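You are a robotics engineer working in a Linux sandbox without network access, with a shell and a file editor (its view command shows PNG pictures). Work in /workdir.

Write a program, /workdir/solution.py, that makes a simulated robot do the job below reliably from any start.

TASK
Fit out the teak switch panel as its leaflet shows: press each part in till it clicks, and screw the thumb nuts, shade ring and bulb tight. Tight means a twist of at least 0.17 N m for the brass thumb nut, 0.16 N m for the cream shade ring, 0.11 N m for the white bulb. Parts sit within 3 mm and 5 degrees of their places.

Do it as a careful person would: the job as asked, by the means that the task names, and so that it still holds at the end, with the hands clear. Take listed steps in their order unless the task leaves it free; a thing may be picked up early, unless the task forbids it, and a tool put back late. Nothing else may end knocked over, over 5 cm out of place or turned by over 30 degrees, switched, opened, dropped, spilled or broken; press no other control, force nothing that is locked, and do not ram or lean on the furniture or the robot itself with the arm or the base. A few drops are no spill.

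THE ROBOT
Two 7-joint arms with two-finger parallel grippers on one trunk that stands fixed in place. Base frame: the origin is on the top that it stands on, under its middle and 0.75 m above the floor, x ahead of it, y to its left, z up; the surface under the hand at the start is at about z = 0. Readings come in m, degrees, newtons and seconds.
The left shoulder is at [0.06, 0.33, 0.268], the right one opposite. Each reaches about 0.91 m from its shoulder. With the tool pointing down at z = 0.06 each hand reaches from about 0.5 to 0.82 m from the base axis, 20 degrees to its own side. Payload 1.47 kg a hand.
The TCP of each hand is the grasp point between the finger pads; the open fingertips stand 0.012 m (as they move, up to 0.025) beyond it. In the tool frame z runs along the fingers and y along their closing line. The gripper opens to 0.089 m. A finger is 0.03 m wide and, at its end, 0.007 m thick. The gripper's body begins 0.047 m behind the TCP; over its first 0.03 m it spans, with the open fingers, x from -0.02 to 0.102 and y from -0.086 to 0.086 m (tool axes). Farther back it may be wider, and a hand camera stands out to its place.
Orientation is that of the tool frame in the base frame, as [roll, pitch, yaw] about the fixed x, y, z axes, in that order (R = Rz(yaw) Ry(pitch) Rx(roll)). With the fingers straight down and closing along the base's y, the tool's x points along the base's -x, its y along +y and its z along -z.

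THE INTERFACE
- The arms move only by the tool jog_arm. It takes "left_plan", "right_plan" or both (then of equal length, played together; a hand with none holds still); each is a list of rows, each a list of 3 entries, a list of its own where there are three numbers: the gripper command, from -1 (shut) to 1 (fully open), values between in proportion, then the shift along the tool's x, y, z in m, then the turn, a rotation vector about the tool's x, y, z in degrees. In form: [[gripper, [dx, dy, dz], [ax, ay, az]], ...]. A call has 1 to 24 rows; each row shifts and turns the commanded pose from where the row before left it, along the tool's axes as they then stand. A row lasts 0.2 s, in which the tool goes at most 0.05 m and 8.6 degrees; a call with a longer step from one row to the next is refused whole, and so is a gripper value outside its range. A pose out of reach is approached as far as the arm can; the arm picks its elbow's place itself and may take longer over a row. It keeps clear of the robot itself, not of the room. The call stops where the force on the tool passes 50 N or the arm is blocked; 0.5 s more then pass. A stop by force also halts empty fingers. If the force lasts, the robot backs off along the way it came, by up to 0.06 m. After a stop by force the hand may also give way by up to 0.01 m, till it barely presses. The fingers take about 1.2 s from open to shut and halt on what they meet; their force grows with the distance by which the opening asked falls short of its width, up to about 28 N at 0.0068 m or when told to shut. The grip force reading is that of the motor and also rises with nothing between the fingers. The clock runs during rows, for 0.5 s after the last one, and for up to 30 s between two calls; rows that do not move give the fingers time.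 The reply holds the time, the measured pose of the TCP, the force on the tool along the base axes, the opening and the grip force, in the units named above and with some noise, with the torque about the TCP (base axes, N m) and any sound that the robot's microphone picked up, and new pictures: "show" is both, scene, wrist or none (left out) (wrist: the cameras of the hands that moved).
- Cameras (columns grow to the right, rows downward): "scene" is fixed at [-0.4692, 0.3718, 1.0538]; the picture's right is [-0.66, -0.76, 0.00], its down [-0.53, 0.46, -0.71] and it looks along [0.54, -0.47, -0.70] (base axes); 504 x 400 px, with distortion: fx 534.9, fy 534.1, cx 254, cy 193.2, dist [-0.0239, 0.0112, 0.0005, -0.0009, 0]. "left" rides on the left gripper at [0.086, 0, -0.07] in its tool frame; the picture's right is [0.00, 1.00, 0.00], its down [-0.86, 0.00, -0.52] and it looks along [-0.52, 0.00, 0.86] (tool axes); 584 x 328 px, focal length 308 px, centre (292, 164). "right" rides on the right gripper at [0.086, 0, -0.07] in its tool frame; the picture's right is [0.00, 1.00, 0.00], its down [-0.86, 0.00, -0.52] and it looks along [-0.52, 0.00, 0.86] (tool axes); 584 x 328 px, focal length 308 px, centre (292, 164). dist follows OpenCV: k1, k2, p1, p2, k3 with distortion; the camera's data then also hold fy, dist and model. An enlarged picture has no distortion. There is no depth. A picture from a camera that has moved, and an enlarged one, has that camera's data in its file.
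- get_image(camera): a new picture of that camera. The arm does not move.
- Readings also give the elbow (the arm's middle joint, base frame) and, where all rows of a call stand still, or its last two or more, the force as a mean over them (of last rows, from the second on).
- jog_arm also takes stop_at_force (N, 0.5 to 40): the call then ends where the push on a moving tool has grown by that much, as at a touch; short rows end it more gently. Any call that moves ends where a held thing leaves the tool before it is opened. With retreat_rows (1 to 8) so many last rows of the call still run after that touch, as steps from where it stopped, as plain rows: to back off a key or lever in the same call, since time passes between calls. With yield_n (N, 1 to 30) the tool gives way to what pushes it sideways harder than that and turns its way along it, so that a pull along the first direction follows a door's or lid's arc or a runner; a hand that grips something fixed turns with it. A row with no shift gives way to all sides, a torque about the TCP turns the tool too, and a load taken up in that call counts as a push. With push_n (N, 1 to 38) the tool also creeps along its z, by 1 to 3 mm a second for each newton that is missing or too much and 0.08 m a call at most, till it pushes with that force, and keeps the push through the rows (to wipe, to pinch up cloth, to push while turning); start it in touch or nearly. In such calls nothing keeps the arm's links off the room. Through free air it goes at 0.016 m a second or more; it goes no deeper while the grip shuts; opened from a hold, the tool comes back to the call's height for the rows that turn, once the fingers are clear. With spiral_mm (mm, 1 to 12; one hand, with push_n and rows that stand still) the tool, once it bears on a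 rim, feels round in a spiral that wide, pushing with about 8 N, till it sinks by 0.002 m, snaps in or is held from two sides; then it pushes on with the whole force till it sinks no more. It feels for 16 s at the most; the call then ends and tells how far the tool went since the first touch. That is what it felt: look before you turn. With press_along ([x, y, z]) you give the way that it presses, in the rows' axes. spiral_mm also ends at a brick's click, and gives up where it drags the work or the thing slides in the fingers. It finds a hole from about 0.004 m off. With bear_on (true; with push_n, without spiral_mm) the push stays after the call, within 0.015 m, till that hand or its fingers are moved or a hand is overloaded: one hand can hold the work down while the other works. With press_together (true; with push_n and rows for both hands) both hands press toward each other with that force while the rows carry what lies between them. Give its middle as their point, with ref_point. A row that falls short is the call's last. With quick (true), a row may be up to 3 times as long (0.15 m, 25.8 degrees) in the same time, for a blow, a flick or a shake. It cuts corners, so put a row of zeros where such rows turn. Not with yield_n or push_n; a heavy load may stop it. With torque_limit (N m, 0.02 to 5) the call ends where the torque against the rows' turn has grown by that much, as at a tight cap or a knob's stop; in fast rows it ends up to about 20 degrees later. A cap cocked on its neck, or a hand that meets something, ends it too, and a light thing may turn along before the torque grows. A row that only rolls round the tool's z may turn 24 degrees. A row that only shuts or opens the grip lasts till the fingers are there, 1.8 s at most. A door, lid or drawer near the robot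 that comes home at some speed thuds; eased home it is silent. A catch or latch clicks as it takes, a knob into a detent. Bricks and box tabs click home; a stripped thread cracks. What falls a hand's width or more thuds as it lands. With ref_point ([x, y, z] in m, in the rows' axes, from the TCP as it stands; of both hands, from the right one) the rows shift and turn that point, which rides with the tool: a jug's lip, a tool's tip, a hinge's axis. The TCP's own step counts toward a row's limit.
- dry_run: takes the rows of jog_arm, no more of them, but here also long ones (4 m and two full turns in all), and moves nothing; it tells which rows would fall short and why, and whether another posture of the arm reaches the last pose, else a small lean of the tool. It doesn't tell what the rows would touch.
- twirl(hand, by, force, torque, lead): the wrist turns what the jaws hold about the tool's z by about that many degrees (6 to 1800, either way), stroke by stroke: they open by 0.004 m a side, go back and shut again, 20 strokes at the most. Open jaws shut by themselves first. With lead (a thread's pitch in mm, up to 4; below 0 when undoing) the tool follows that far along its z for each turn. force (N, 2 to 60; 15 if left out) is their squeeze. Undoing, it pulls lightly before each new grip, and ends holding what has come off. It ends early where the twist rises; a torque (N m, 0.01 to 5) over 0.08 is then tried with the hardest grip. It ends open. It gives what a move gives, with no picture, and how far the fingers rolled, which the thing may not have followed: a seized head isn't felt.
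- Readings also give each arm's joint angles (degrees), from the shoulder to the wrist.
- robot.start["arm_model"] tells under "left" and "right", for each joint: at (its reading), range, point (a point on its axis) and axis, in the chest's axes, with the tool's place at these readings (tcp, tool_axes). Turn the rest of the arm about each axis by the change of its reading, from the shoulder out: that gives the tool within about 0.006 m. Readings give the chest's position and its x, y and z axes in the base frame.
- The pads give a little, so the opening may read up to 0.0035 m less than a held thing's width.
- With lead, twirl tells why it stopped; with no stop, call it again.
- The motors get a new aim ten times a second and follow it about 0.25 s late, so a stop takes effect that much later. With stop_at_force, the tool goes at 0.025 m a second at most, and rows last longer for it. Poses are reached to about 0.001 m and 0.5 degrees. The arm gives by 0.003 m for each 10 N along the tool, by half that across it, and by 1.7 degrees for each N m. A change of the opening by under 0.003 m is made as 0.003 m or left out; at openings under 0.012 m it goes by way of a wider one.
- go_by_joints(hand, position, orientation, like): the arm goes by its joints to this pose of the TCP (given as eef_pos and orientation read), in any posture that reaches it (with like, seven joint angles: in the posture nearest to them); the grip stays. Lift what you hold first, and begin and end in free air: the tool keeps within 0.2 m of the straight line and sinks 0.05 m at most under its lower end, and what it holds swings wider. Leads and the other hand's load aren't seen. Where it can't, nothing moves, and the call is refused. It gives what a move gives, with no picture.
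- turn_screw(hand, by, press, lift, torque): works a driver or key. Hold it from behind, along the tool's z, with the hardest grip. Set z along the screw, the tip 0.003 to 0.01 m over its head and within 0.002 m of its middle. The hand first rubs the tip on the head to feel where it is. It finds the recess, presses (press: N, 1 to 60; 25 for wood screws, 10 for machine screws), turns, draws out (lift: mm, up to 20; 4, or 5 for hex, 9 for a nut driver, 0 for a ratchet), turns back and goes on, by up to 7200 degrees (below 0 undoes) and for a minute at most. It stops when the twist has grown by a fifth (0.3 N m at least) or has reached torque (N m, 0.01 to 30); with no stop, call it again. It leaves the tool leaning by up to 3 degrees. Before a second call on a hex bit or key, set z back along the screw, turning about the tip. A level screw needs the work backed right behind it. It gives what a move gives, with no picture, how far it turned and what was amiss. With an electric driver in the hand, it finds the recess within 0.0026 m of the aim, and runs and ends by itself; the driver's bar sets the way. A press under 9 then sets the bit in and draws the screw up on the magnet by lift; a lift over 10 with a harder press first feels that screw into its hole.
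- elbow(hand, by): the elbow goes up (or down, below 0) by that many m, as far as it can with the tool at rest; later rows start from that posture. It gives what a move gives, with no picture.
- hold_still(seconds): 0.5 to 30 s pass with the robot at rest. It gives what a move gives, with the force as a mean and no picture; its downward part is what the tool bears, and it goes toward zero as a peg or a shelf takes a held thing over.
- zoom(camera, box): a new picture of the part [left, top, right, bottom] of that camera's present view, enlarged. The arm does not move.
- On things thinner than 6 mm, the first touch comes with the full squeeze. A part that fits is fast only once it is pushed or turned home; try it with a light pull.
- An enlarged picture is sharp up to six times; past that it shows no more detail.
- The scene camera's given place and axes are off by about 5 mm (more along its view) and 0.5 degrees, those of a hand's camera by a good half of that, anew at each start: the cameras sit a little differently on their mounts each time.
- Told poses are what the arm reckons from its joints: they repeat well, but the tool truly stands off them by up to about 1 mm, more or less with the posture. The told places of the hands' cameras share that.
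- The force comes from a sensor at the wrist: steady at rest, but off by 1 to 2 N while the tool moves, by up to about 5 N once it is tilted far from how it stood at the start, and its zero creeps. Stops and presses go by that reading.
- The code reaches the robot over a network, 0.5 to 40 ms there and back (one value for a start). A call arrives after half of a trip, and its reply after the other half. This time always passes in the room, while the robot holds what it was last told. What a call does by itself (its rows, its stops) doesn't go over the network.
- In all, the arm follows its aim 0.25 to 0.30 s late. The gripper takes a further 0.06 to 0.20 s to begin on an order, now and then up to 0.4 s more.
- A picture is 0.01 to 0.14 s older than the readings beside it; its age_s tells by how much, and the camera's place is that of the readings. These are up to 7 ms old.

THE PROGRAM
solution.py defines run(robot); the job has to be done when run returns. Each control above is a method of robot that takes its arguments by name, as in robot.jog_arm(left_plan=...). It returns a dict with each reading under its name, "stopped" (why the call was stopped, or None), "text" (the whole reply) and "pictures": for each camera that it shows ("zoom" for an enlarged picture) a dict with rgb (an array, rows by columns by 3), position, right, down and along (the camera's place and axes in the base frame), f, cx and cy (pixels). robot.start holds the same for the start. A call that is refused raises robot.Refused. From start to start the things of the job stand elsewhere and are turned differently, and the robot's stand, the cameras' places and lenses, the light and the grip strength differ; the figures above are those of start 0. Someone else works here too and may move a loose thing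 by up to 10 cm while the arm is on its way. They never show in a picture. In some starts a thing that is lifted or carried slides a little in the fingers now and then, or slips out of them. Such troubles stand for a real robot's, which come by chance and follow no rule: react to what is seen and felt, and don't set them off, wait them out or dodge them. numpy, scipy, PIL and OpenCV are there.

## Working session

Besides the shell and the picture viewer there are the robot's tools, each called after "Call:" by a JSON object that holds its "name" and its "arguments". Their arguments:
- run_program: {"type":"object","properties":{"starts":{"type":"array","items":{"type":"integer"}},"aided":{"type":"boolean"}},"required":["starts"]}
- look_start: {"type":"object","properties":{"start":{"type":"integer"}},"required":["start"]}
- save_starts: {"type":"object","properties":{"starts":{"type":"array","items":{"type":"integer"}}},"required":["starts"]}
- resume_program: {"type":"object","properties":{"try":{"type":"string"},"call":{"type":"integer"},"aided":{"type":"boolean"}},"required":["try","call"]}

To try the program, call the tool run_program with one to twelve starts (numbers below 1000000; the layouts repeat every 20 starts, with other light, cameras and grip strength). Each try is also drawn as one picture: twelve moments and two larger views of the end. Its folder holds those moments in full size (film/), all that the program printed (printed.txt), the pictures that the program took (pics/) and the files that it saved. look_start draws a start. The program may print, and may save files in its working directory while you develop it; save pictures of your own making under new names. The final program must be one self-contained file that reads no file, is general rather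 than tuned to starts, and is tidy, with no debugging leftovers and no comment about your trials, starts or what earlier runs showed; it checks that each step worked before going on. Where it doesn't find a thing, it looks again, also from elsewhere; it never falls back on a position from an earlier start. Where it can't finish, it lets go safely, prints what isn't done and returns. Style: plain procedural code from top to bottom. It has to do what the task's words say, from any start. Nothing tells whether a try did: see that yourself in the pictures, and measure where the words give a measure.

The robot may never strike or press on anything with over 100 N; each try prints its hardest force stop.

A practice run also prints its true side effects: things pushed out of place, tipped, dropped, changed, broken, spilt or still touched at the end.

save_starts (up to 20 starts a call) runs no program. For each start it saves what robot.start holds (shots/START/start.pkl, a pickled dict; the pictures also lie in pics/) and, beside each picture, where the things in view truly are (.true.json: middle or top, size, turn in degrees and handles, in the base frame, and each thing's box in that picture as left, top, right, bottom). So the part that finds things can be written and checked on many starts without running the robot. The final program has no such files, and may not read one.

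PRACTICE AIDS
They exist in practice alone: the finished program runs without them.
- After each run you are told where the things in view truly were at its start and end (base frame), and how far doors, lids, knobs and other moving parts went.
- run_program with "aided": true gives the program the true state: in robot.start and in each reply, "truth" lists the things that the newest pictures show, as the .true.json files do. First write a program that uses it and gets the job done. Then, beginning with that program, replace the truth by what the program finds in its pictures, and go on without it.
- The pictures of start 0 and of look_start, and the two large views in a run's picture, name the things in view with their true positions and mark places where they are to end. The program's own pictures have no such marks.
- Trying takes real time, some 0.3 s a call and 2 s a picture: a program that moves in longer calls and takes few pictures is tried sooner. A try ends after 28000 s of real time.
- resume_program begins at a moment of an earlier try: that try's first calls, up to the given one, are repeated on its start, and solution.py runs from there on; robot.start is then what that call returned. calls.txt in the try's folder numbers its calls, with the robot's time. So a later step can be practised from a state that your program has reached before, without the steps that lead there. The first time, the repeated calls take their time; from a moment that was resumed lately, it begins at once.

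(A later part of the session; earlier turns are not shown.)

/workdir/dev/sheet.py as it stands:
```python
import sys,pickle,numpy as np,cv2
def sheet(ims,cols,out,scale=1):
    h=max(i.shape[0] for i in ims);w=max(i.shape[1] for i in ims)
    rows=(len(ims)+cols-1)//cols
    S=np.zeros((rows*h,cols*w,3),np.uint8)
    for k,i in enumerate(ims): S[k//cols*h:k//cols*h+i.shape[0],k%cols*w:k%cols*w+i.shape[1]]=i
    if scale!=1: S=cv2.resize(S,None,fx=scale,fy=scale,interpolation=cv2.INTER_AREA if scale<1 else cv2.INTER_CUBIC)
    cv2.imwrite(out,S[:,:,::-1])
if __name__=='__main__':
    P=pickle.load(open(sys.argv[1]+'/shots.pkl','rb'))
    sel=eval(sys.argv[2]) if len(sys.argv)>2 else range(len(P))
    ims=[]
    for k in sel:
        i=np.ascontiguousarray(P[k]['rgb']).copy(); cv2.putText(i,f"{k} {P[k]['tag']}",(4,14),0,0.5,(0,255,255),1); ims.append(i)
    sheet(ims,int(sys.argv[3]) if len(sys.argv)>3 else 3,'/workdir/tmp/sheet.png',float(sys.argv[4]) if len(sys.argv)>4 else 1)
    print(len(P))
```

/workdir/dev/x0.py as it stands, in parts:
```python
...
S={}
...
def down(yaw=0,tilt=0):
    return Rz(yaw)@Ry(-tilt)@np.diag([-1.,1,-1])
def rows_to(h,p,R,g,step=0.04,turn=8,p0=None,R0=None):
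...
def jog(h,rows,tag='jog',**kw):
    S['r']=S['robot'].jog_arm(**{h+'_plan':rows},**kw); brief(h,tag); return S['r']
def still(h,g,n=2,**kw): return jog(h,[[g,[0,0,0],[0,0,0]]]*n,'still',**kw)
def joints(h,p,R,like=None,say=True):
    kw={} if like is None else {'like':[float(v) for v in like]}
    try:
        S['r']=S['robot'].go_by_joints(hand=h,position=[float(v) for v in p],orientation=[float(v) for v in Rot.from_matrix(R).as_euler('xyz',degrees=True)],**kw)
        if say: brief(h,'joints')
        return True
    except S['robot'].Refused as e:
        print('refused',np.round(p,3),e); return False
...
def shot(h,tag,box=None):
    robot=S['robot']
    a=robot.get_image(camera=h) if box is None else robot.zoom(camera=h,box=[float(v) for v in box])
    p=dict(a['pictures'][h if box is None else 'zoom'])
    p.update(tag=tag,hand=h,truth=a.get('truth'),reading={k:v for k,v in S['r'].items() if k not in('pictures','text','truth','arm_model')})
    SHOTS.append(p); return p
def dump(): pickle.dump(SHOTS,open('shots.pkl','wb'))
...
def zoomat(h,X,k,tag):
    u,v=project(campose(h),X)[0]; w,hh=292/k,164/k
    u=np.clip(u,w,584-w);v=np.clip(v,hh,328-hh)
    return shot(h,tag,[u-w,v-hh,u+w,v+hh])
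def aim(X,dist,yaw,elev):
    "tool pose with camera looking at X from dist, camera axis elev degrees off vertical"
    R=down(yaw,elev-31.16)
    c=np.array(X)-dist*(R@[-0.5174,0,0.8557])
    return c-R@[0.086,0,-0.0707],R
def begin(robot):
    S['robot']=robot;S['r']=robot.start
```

View /workdir/tmp/sheet_red.png

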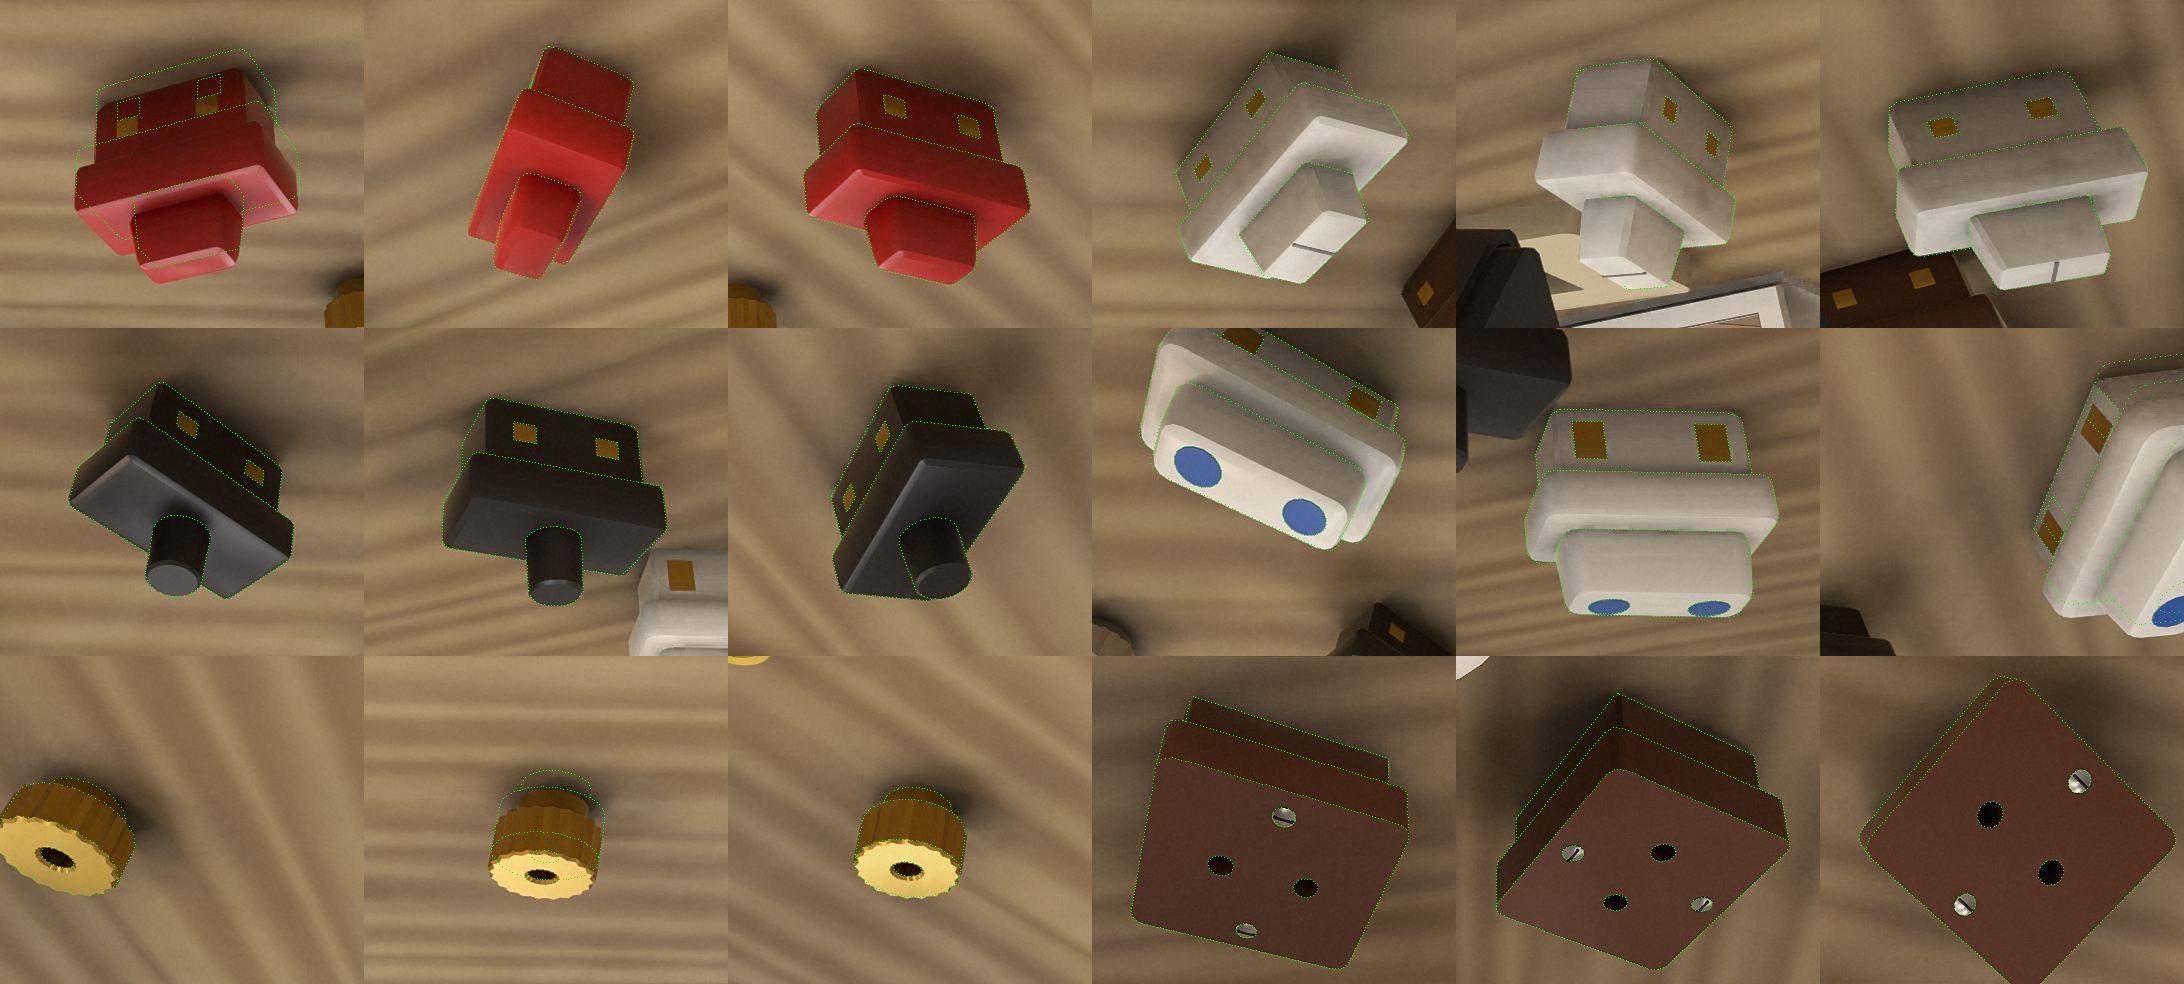

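View /workdir/tmp/sheet_reg.png

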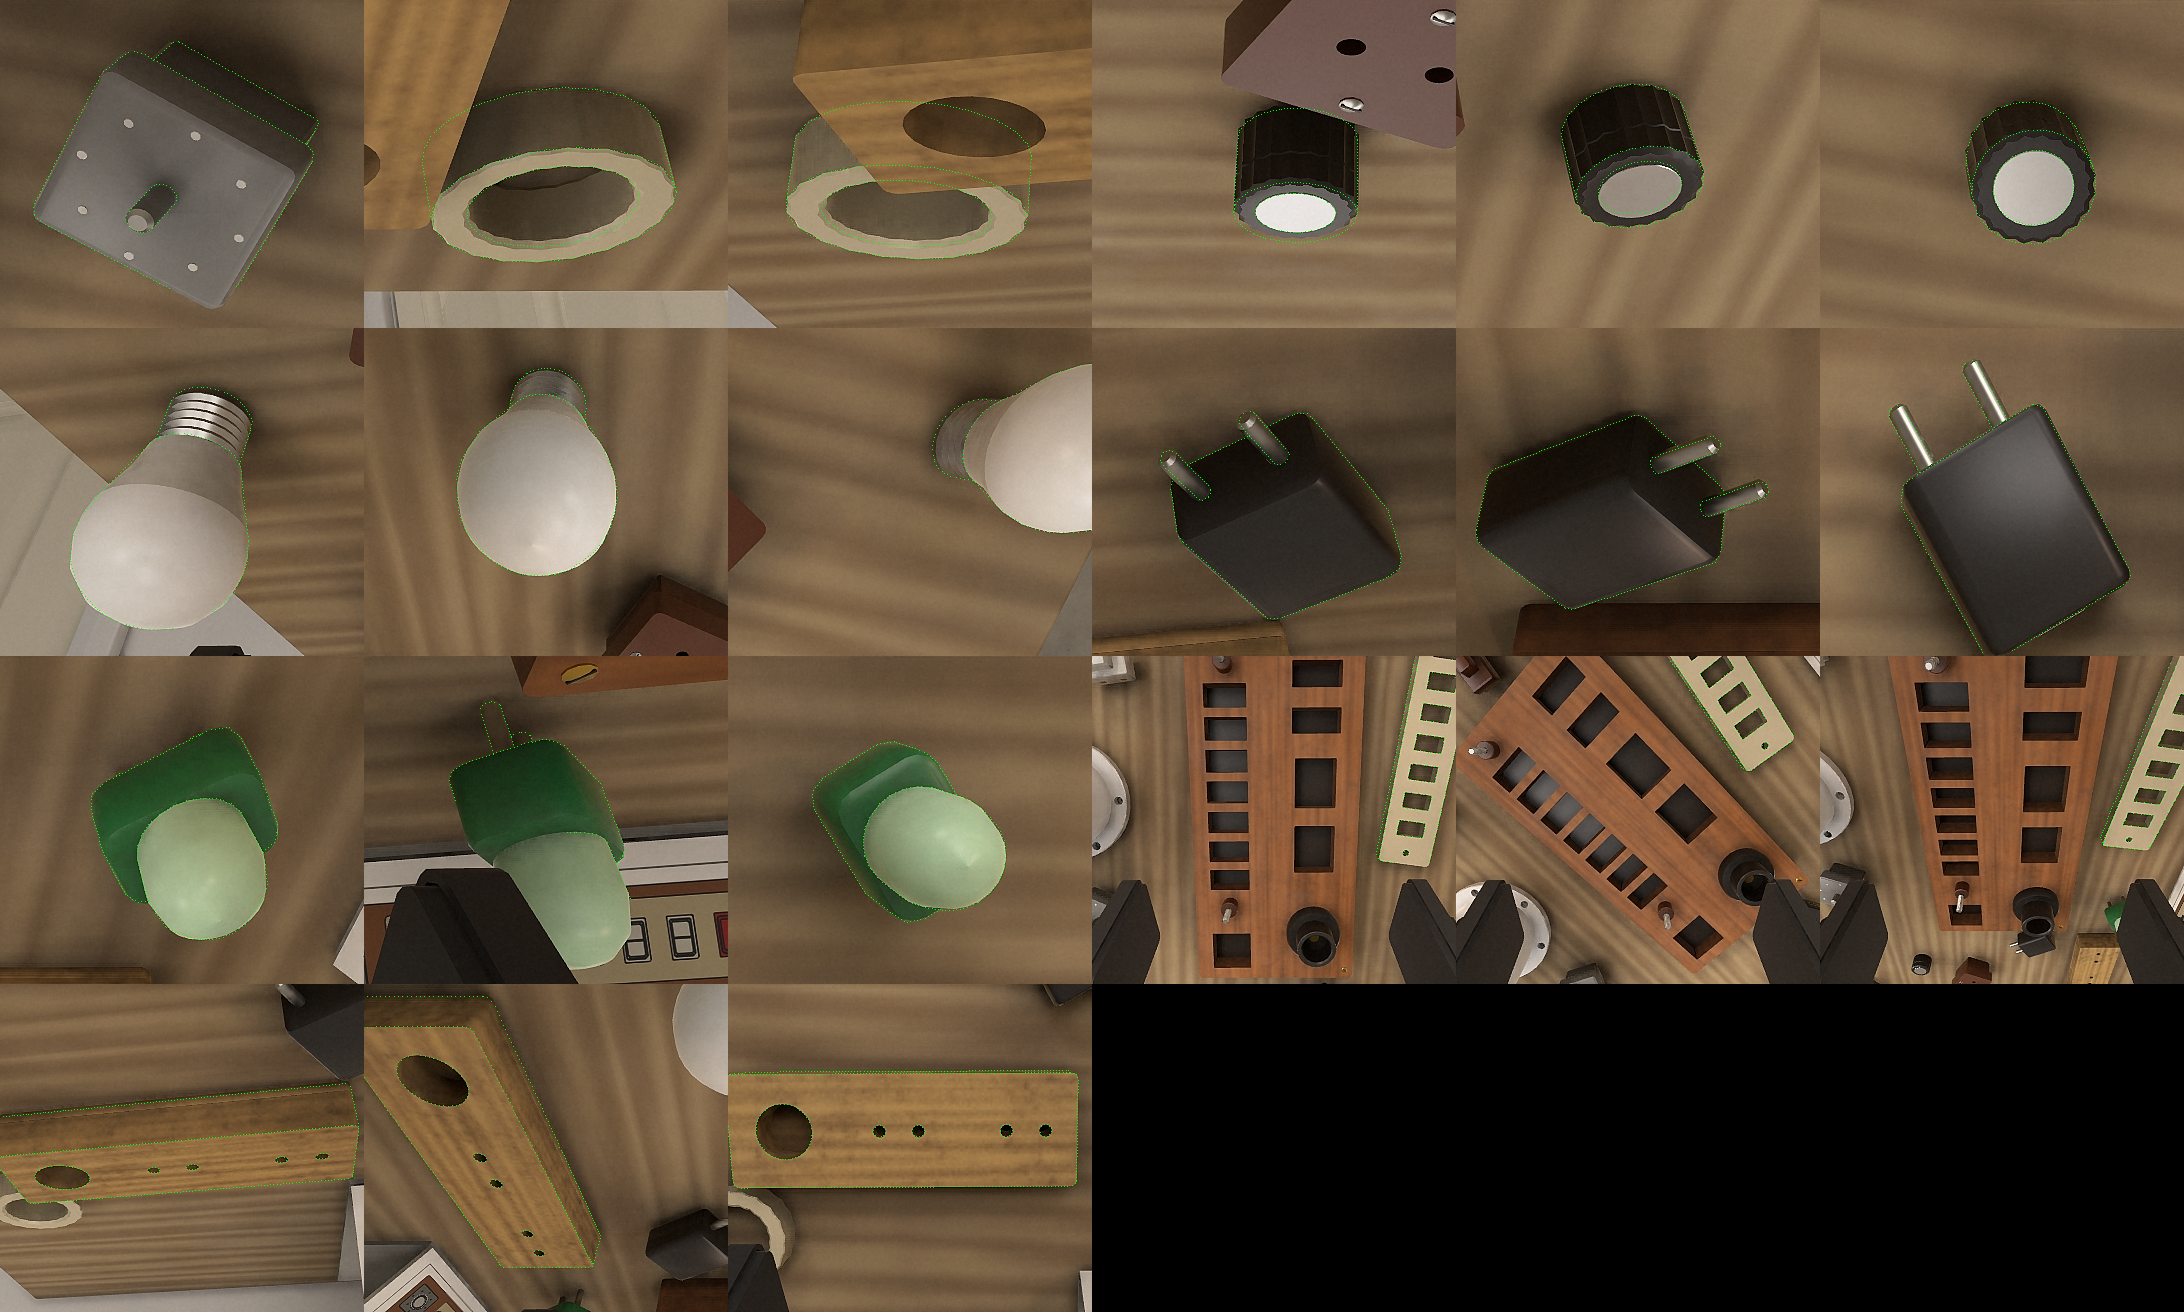

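```bash
cd /workdir; cat > dev/e3.py <<'E'
def dry(h,p,R,tag):
    rows=rows_to(h,np.array(p,float),R,1,step=10,turn=1000)
    try:
        a=S['robot'].dry_run(**{h+'_plan':rows}); print('DRY',tag,{k:v for k,v in a.items() if k not in('truth','pictures')})
    except S['robot'].Refused as e: print('DRY refused',tag,e)
def run(robot):
    begin(robot)
    joints('right',[0.35,-0.45,0.25],down(180))
    joints('left',[0.35,0.2,0.25],down(180))
    for i in range(2): still('right',1)
    for i in range(4): jog('right',[[1,[0.0005,0,0],[0,0,0]]]+[[1,[0,0,0],[0,0,0]]]*2)
    for i in range(2): jog('right',[[1,[0.04,0,0],[0,0,0]]]*2); 
    for i in range(2): jog('right',[[1,[-0.04,0,0],[0,0,0]]]*2); 
    still('right',1);still('right',1)
    for r in (0.2,0.16,0.14,0.12,0.1):
        dry('right',[0.06+r*0.7,-0.33-r*0.7,0.04],down(180-45),f'near base r={r} cam out')
        dry('right',[0.06+r*0.7,-0.33-r*0.7,0.04],down(90-45),f'near base r={r} cam side')
    dry('right',[0.06+0.1*0.7,-0.33-0.1*0.7,0.04],down(180-45,20),f'near base tilt')
    dry('right',[0.4,-0.4,-0.1],down(180),'below the table')
    dry('right',[0.09,-0.012,0.04],down(180+80),'near pole')
    dry('right',[0.35,0.2,0.25],down(180),'other hand')
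    dry('left',[0.012,-0.249,0.04],down(180-90),'behind pole')
    dry('left',[0.004,0.089,0.04],down(180-90),'near pole')
    # gripper pictures
    joints('right',[0.36,-0.12,0.17],down(180))
    X=np.array([0.36,-0.12,0.25])
    for g in (1,0.3,-0.45,-1):
        still('right',g,8)
        for yaw in ((-90,) if g!=1 else ()): pass
    for ry,g in [(180,1),(90,1),(90,0.2),(90,-1),(270,0.2)]:
        joints('right',[0.36,-0.12,0.17],down(ry)); still('right',g,8)
        joints('left',*aim(X,0.42,-90,80)); still('left',1); p=shot('left',f'grip {ry} {g}'); zoomat('left',X+[0,0,-0.02],2.5,'gz')
    print(joints('right',[0.6,-0.3,0.05],down(180)))
    dump()
E
sed -i 's/^    print(joints(.right.,\[0.6.*$//' dev/e3.py; cat dev/x0.py dev/e3.py > solution.py
```

```text
(no output)
```

Call:
{"name": "run_program", "arguments": {"starts": [0], "aided": true}}

```text
start 0: the program ran to its end; ended at 62 s after 65 calls; force stops 0; side effects: none; picture: runs/007_start0/film.png
truly, at the start (base frame, m): teak board middle [0.275, -0.35, 0.034], turned -90.0 degrees; cream cover strip middle [0.428, -0.274, 0.005], turned -98.0 degrees; red indicator module middle [0.264, 0.019, 0.022], turned 26.0 degrees; white switch module middle [0.382, -0.08, 0.022], turned 74.0 degrees; white switch module middle [0.119, -0.204, 0.022], turned 97.0 degrees; brown switch module middle [0.34, -0.154, 0.022], turned -92.0 degrees; white switch module middle [0.153, -0.106, 0.022], turned 3.0 degrees; brown switch module middle [0.271, -0.145, 0.022], turned -11.0 degrees; black bell push module middle [0.356, 0.083, 0.022], turned 132.0 degrees; brass thumb nut middle [0.178, 0.121, 0.009], turned -68.0 degrees; brass thumb nut middle [0.172, -0.035, 0.009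], turned 59.0 degrees; porcelain fuse carrier middle [0.541, -0.037, 0.022], turned -150.0 degrees; porcelain fuse carrier middle [0.44, 0.096, 0.022], turned -32.0 degrees; white socket module middle [0.049, -0.712, 0.015], turned 125.0 degrees; brown socket module middle [0.227, -0.652, 0.015], turned 60.0 degrees; black charger middle [0.316, -0.573, 0.011], turned 119.0 degrees
truly, at the end (base frame, m): teak board middle [0.275, -0.35, 0.034], turned -90.0 degrees; cream cover strip middle [0.428, -0.274, 0.005], turned -98.0 degrees; red indicator module middle [0.264, 0.019, 0.022], turned 26.0 degrees; white switch module middle [0.382, -0.08, 0.022], turned 74.0 degrees; white switch module middle [0.119, -0.204, 0.022], turned 97.0 degrees; brown switch module middle [0.34, -0.154, 0.022], turned -92.0 degrees; white switch module middle [0.153, -0.106, 0.022], turned 3.0 degrees; brown switch module middle [0.271, -0.145, 0.022], turned -11.0 degrees; brass thumb nut middle [0.178, 0.121, 0.009], turned -68.0 degrees; brass thumb nut middle [0.172, -0.035, 0.009], turned 59.0 degrees; porcelain fuse carrier middle [0.541, -0.037, 0.022], turned -150.0 degrees; white socket module middle [0.049, -0.712, 0.015], turned 125.0 degrees; brown socket module middle [0.227, -0.652, 0.015], turned 60.0 degrees; black charger middle [0.316, -0.573, 0.011], turned 119.0 degrees; green night light middle [0.423, -0.494, 0.031], turned 33.0 degrees; grey regulator module middle [0.084, -0.451, 0.021], turned 65.0 degrees
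, 0.0, -0.4] T [-0.02, 0.02, 0.0] gap 0.0887 0.0 q [-23.8, -28.0, 55.4, 142.0, 27.5, 57.8, 102.6] STOP None []
still t 46.6 right [0.3602, -0.12, 0.1701] [-180.0, 0.3, -89.9] F [0.1, -0.1, -0.4] T [0.0, 0.02, 0.0] gap 0.0536 0.0 q [-23.8, -28.0, 55.4, 142.1, 27.5, 57.8, 102.6] STOP None ["right joints allow a turn about the tool's z of: [90.0, -300.0]"]
joints t 47.4 left [0.3599, 0.1831, 0.341] [179.9, 48.9, 90.0] F [-0.2, 0.0, -0.1] T [-0.01, -0.02, 0.03] gap 0.0887 0.0 q [-21.1, -35.1, 10.7, 139.7, 53.4, 90.2, 69.6] STOP None []
still t 48.3 left [0.36, 0.1831, 0.341] [179.9, 48.9, 90.0] F [-0.2, 0.1, -0.4] T [-0.05, -0.02, 0.03] gap 0.0887 0.2 q [-21.1, -35.1, 10.7, 139.7, 53.4, 90.2, 69.6] STOP None ["left joints allow a turn about the tool's z of: [340.0, -110.0]"]
joints t 49.1 right [0.3602, -0.1199, 0.1701] [-180.0, 0.3, -89.9] F [0.0, 0.0, -0.5] T [-0.01, 0.01, 0.0] gap 0.0536 0.1 q [-23.8, -28.0, 55.4, 142.1, 27.5, 57.8, 102.6] STOP None []
still t 52.0 right [0.3602, -0.1199, 0.17] [-180.0, 0.3, -89.9] F [0.2, -0.1, -0.4] T [0.0, 0.02, 0.0] gap 0.0 19.8 q [-23.8, -28.0, 55.4, 142.1, 27.5, 57.8, 102.6] STOP None ["right joints allow a turn about the tool's z of: [90.0, -300.0]"]
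joints t 52.7 left [0.3599, 0.1831, 0.341] [179.9, 48.9, 90.0] F [-0.1, 0.0, -0.1] T [-0.02, 0.0, 0.01] gap 0.0887 0.1 q [-21.1, -35.1, 10.7, 139.7, 53.4, 90.2, 69.6] STOP None []
still t 53.7 left [0.3599, 0.1831, 0.341] [179.9, 48.9, 90.0] F [-0.3, 0.1, -0.2] T [-0.03, -0.02, 0.04] gap 0.0887 0.0 q [-21.1, -35.1, 10.7, 139.7, 53.4, 90.2, 69.6] STOP None ["left joints allow a turn about the tool's z of: [340.0, -110.0]"]
joints t 57.3 right [0.3603, -0.1204, 0.1699] [-179.8, -0.1, 90.0] F [-0.1, -0.1, -0.1] T [0.01, -0.01, 0.0] gap 0.0 20.5 q [70.0, -18.7, -34.0, 142.9, -12.6, 53.6, -44.9] STOP None []
still t 60.5 right [0.3598, -0.1198, 0.1696] [-179.8, -0.1, 90.0] F [-0.1, -0.2, -0.4] T [0.03, -0.01, 0.0] gap 0.0536 0.1 q [69.9, -18.7, -33.8, 142.9, -12.6, 53.6, -44.8] STOP None ["right joints allow a turn about the tool's z of: [230.0, -170.0]"]
joints t 61.2 left [0.3599, 0.1831, 0.341] [179.9, 48.9, 90.0] F [-0.3, 0.2, -0.1] T [-0.03, -0.03, 0.04] gap 0.0887 0.1 q [-21.1, -35.1, 10.7, 139.7, 53.4, 90.2, 69.6] STOP None []
still t 62.1 left [0.3599, 0.1831, 0.341] [179.9, 48.9, 90.0] F [-0.2, 0.0, -0.2] T [-0.02, -0.02, 0.03] gap 0.0887 0.0 q [-21.1, -35.1, 10.7, 139.7, 53.4, 90.2, 69.6] STOP None ["left joints allow a turn about the tool's z of: [340.0, -110.0]"]
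```

```bash
cd /workdir; head -32 runs/007_start0/printed.txt | sed 's/ F \[.*gap/ gap/; s/STOP None.*//' | cut -c1-700; python3 dev/sheet.py runs/007_start0 '[0,1,2,3,5,7,8,9]' 3 1.1
```

```text
joints t 2.9 right [0.3498, -0.4497, 0.2501] [-180.0, -0.2, 0.2] gap 0.0887 0.1 q [21.7, -40.7, -35.5, 141.5, -23.1, 74.5, -0.5] 
joints t 5.8 left [0.3504, 0.2004, 0.2501] [179.9, 0.1, 0.2] gap 0.0887 0.1 q [-50.5, -61.5, 51.6, 137.8, 43.6, 90.8, -18.6] 
still t 6.7 right [0.3497, -0.4499, 0.25] [-180.0, -0.3, 0.0] gap 0.0887 0.0 q [21.6, -40.7, -35.5, 141.6, -23.1, 74.5, -0.4] 
still t 7.7 right [0.3497, -0.4499, 0.25] [-180.0, -0.3, 0.0] gap 0.0887 0.0 q [21.6, -40.7, -35.5, 141.6, -23.1, 74.5, -0.4] 
jog t 8.8 right [0.3497, -0.4499, 0.25] [-180.0, -0.3, 0.0] gap 0.0887 0.1 q [21.6, -40.7, -35.5, 141.6, -23.1, 74.5, -0.4] 
jog t 9.9 right [0.3512, -0.4499, 0.25] [-180.0, -0.3, 0.0] gap 0.0887 0.0 q [21.7, -40.4, -35.6, 141.4, -23.0, 74.3, -0.4] 
jog t 11.1 right [0.3512, -0.4499, 0.25] [-180.0, -0.3, 0.0] gap 0.0887 0.0 q [21.7, -40.4, -35.6, 141.4, -23.0, 74.3, -0.4] 
jog t 12.2 right [0.3519, -0.4507, 0.2499] [-180.0, -0.3, 0.0] gap 0.0887 0.1 q [21.8, -40.2, -35.7, 141.3, -23.0, 74.2, -0.5] 
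jog t 13.1 right [0.4322, -0.4502, 0.2503] [-180.0, 0.2, -0.1] gap 0.0887 0.1 q [29.5, -21.8, -42.0, 129.0, -15.5, 68.4, -4.5] 
jog t 14.1 right [0.5124, -0.4511, 0.2504] [-180.0, 0.1, -0.1] gap 0.0887 0.1 q [33.6, -1.5, -48.2, 114.4, -1.2, 66.7, -13.9] 
jog t 15.0 right [0.4322, -0.4496, 0.25] [-180.0, -0.3, 0.0] gap 0.0887 0.1 q [31.2, -22.9, -43.4, 129.5, -16.7, 68.2, -3.5] 
jog t 15.9 right [0.3515, -0.4499, 0.2496] [-180.0, -0.3, 0.0] gap 0.0887 0.0 q [22.0, -40.5, -35.8, 141.4, -23.2, 74.3, -0.2] 
still t 16.9 right [0.3521, -0.4501, 0.2498] [-179.9, -0.1, -0.1] gap 0.0887 0.1 q [22.1, -40.1, -35.9, 141.1, -23.0, 74.4, -0.3] 
still t 17.8 right [0.3521, -0.4501, 0.2498] [-179.9, -0.1, 0.0] gap 0.0887 0.0 q [22.1, -40.1, -35.9, 141.1, -23.0, 74.4, -0.3] 
DRY near base r=0.2 cam out {'stopped': None, 'text': 'every row is in reach', 'every row is in reach': ''}
DRY near base r=0.2 cam side {'stopped': None, 'text': 'every row is in reach', 'every row is in reach': ''}
DRY near base r=0.16 cam out {'stopped': None, 'text': 'right hand would fall short: row 1 (row 1: joint 4 at its end (1 is at the shoulder); short by 0.023 m and 4.0 degrees; another posture of the arm reaches the last pose)', 'right hand would fall short': 'row 1 (row 1: joint 4 at its end (1 is at the shoulder); short by 0.023 m and 4.0 degrees; another posture of the arm reaches the last pose)'}
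DRY near base r=0.16 cam side {'stopped': None, 'text': 'right hand would fall short: row 1 (row 1: joint 4 at its end (1 is at the shoulder); short by 0.023 m and 11.0 degrees; no clear posture reaches the last pose from here; it does with the tool turned by [0.0, 15.0, 0.0] degrees about the base axes)', 'right hand would fall short': 'row 1 (row 1: joint 4 at its end (1 is at the shoulder); short by 0.023 m and 11.0 degrees; no clear posture reaches the last pose from here; it does with the tool turned by [0.0, 15.0, 0.0] degrees about the base axes)'}
DRY near base r=0.14 cam out {'stopped': None, 'text': 'right hand would fall short: row 1 (row 1: joint 2, 4 at its end (1 is at the shoulder); short by 0.038 m and 6.0 degrees; another posture of the arm reaches the last pose)', 'right hand would fall short': 'row 1 (row 1: joint 2, 4 at its end (1 is at the shoulder); short by 0.038 m and 6.0 degrees; another posture of the arm reaches the last pose)'}
DRY near base r=0.14 cam side {'stopped': None, 'text': 'right hand would fall short: row 1 (row 1: joint 2, 4 at its end (1 is at the shoulder); short by 0.038 m and 16.0 degrees; no clear posture reaches the last pose from here; it does with the tool turned by [0.0, 30.0, 0.0] degrees about the base axes)', 'right hand would fall short': 'row 1 (row 1: joint 2, 4 at its end (1 is at the shoulder); short by 0.038 m and 16.0 degrees; no clear posture reaches the last pose from here; it does with the tool turned by [0.0, 30.0, 0.0] degrees about the base axes)'}
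DRY near base r=0.12 cam out {'stopped': None, 'text': 'right hand would fall short: row 1 (row 1: joint 2, 4 at its end (1 is at the shoulder); short by 0.057 m and 9.0 degrees; no clear posture reaches the last pose from here; it does with the tool turned by [0.0, 15.0, 0.0] degrees about the base axes)', 'right hand would fall short': 'row 1 (row 1: joint 2, 4 at its end (1 is at the shoulder); short by 0.057 m and 9.0 degrees; no clear posture reaches the last pose from here; it does with the tool turned by [0.0, 15.0, 0.0] degrees about the base axes)'}
DRY near base r=0.12 cam side {'stopped': None, 'text': 'right hand would fall short: row 1 (row 1: joint 2, 4 at its end (1 is at the shoulder); short by 0.057 m and 25.0 degrees; no clear posture reaches the last pose from here)', 'right hand would fall short': 'row 1 (row 1: joint 2, 4 at its end (1 is at the shoulder); short by 0.057 m and 25.0 degrees; no clear posture reaches the last pose from here)'}
DRY near base r=0.1 cam out {'stopped': None, 'text': 'right hand would fall short: row 1 (row 1: joint 2, 4 at its end (1 is at the shoulder); short by 0.074 m and 10.0 degrees; no clear posture reaches the last pose from here; it does with the tool turned by [0.0, 30.0, 0.0] degrees about the base axes)', 'right hand would fall short': 'row 1 (row 1: joint 2, 4 at its end (1 is at the shoulder); short by 0.074 m and 10.0 degrees; no clear posture reaches the last pose from here; it does with the tool turned by [0.0, 30.0, 0.0] degrees about the base axes)'}
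DRY near base r=0.1 cam side {'stopped': None, 'text': "right hand would fall short: row 1 (row 1: the arm would meet the robot's body; short by 0.076 m and 33.0 degrees; no clear posture reaches the last pose from here)", 'right hand would fall short': "row 1 (row 1: the arm would meet the robot's body; short by 0.076 m and 33.0 degrees; no clear posture reaches the last pose from here)"}
DRY near base tilt {'stopped': None, 'text': 'every row is in reach', 'every row is in reach': ''}
DRY below the table {'stopped': None, 'text': 'every row is in reach', 'every row is in reach': ''}
DRY near pole {'stopped': None, 'text': "right hand would fall short: row 1 (row 1: the arm would meet the robot's body; short by 0.033 m and 5.0 degrees; no clear posture reaches the last pose from here; it does with the tool turned by [5.0, 30.0, 0.0] degrees about the base axes)", 'right hand would fall short': "row 1 (row 1: the arm would meet the robot's body; short by 0.033 m and 5.0 degrees; no clear posture reaches the last pose from here; it does with the tool turned by [5.0, 30.0, 0.0] degrees about the base axes)"}
DRY other hand {'stopped': None, 'text': 'right hand would fall short: row 1 (row 1: the arm would meet the other arm; short by 0.093 m and 0.0 degrees; no clear posture reaches the last pose from here; it does with the tool turned by [30.0, 0.0, 0.0] degrees about the base axes)', 'right hand would fall short': 'row 1 (row 1: the arm would meet the other arm; short by 0.093 m and 0.0 degrees; no clear posture reaches the last pose from here; it does with the tool turned by [30.0, 0.0, 0.0] degrees about the base axes)'}
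DRY behind pole {'stopped': None, 'text': "left hand would fall short: row 1 (row 1: the arm would meet the robot's body; short by 0.11 m and 17.0 degrees; no clear posture reaches the last pose from here)", 'left hand would fall short': "row 1 (row 1: the arm would meet the robot's body; short by 0.11 m and 17.0 degrees; no clear posture reaches the last pose from here)"}
DRY near pole {'stopped': None, 'text': "left hand would fall short: row 1 (row 1: the arm would meet the robot's body; short by 0.02 m and 4.0 degrees; no clear posture reaches the last pose from here; it does with the tool turned by [-21.0, -21.0, 0.0] degrees about the base axes)", 'left hand would fall short': "row 1 (row 1: the arm would meet the robot's body; short by 0.02 m and 4.0 degrees; no clear posture reaches the last pose from here; it does with the tool turned by [-21.0, -21.0, 0.0] degrees about the base axes)"}
joints t 19.5 right [0.359, -0.1192, 0.1695] [179.4, -0.1, -0.1] gap 0.0887 0.1 q [41.5, -15.5, -5.9, 143.1, -2.7, 52.7, 37.6] 
still t 21.6 right [0.3595, -0.12, 0.1702] [180.0, 0.0, -0.1] gap 0.0887 0.0 q [41.5, -15.8, -6.3, 143.2, -2.2, 52.5, 36.9] 
10
```

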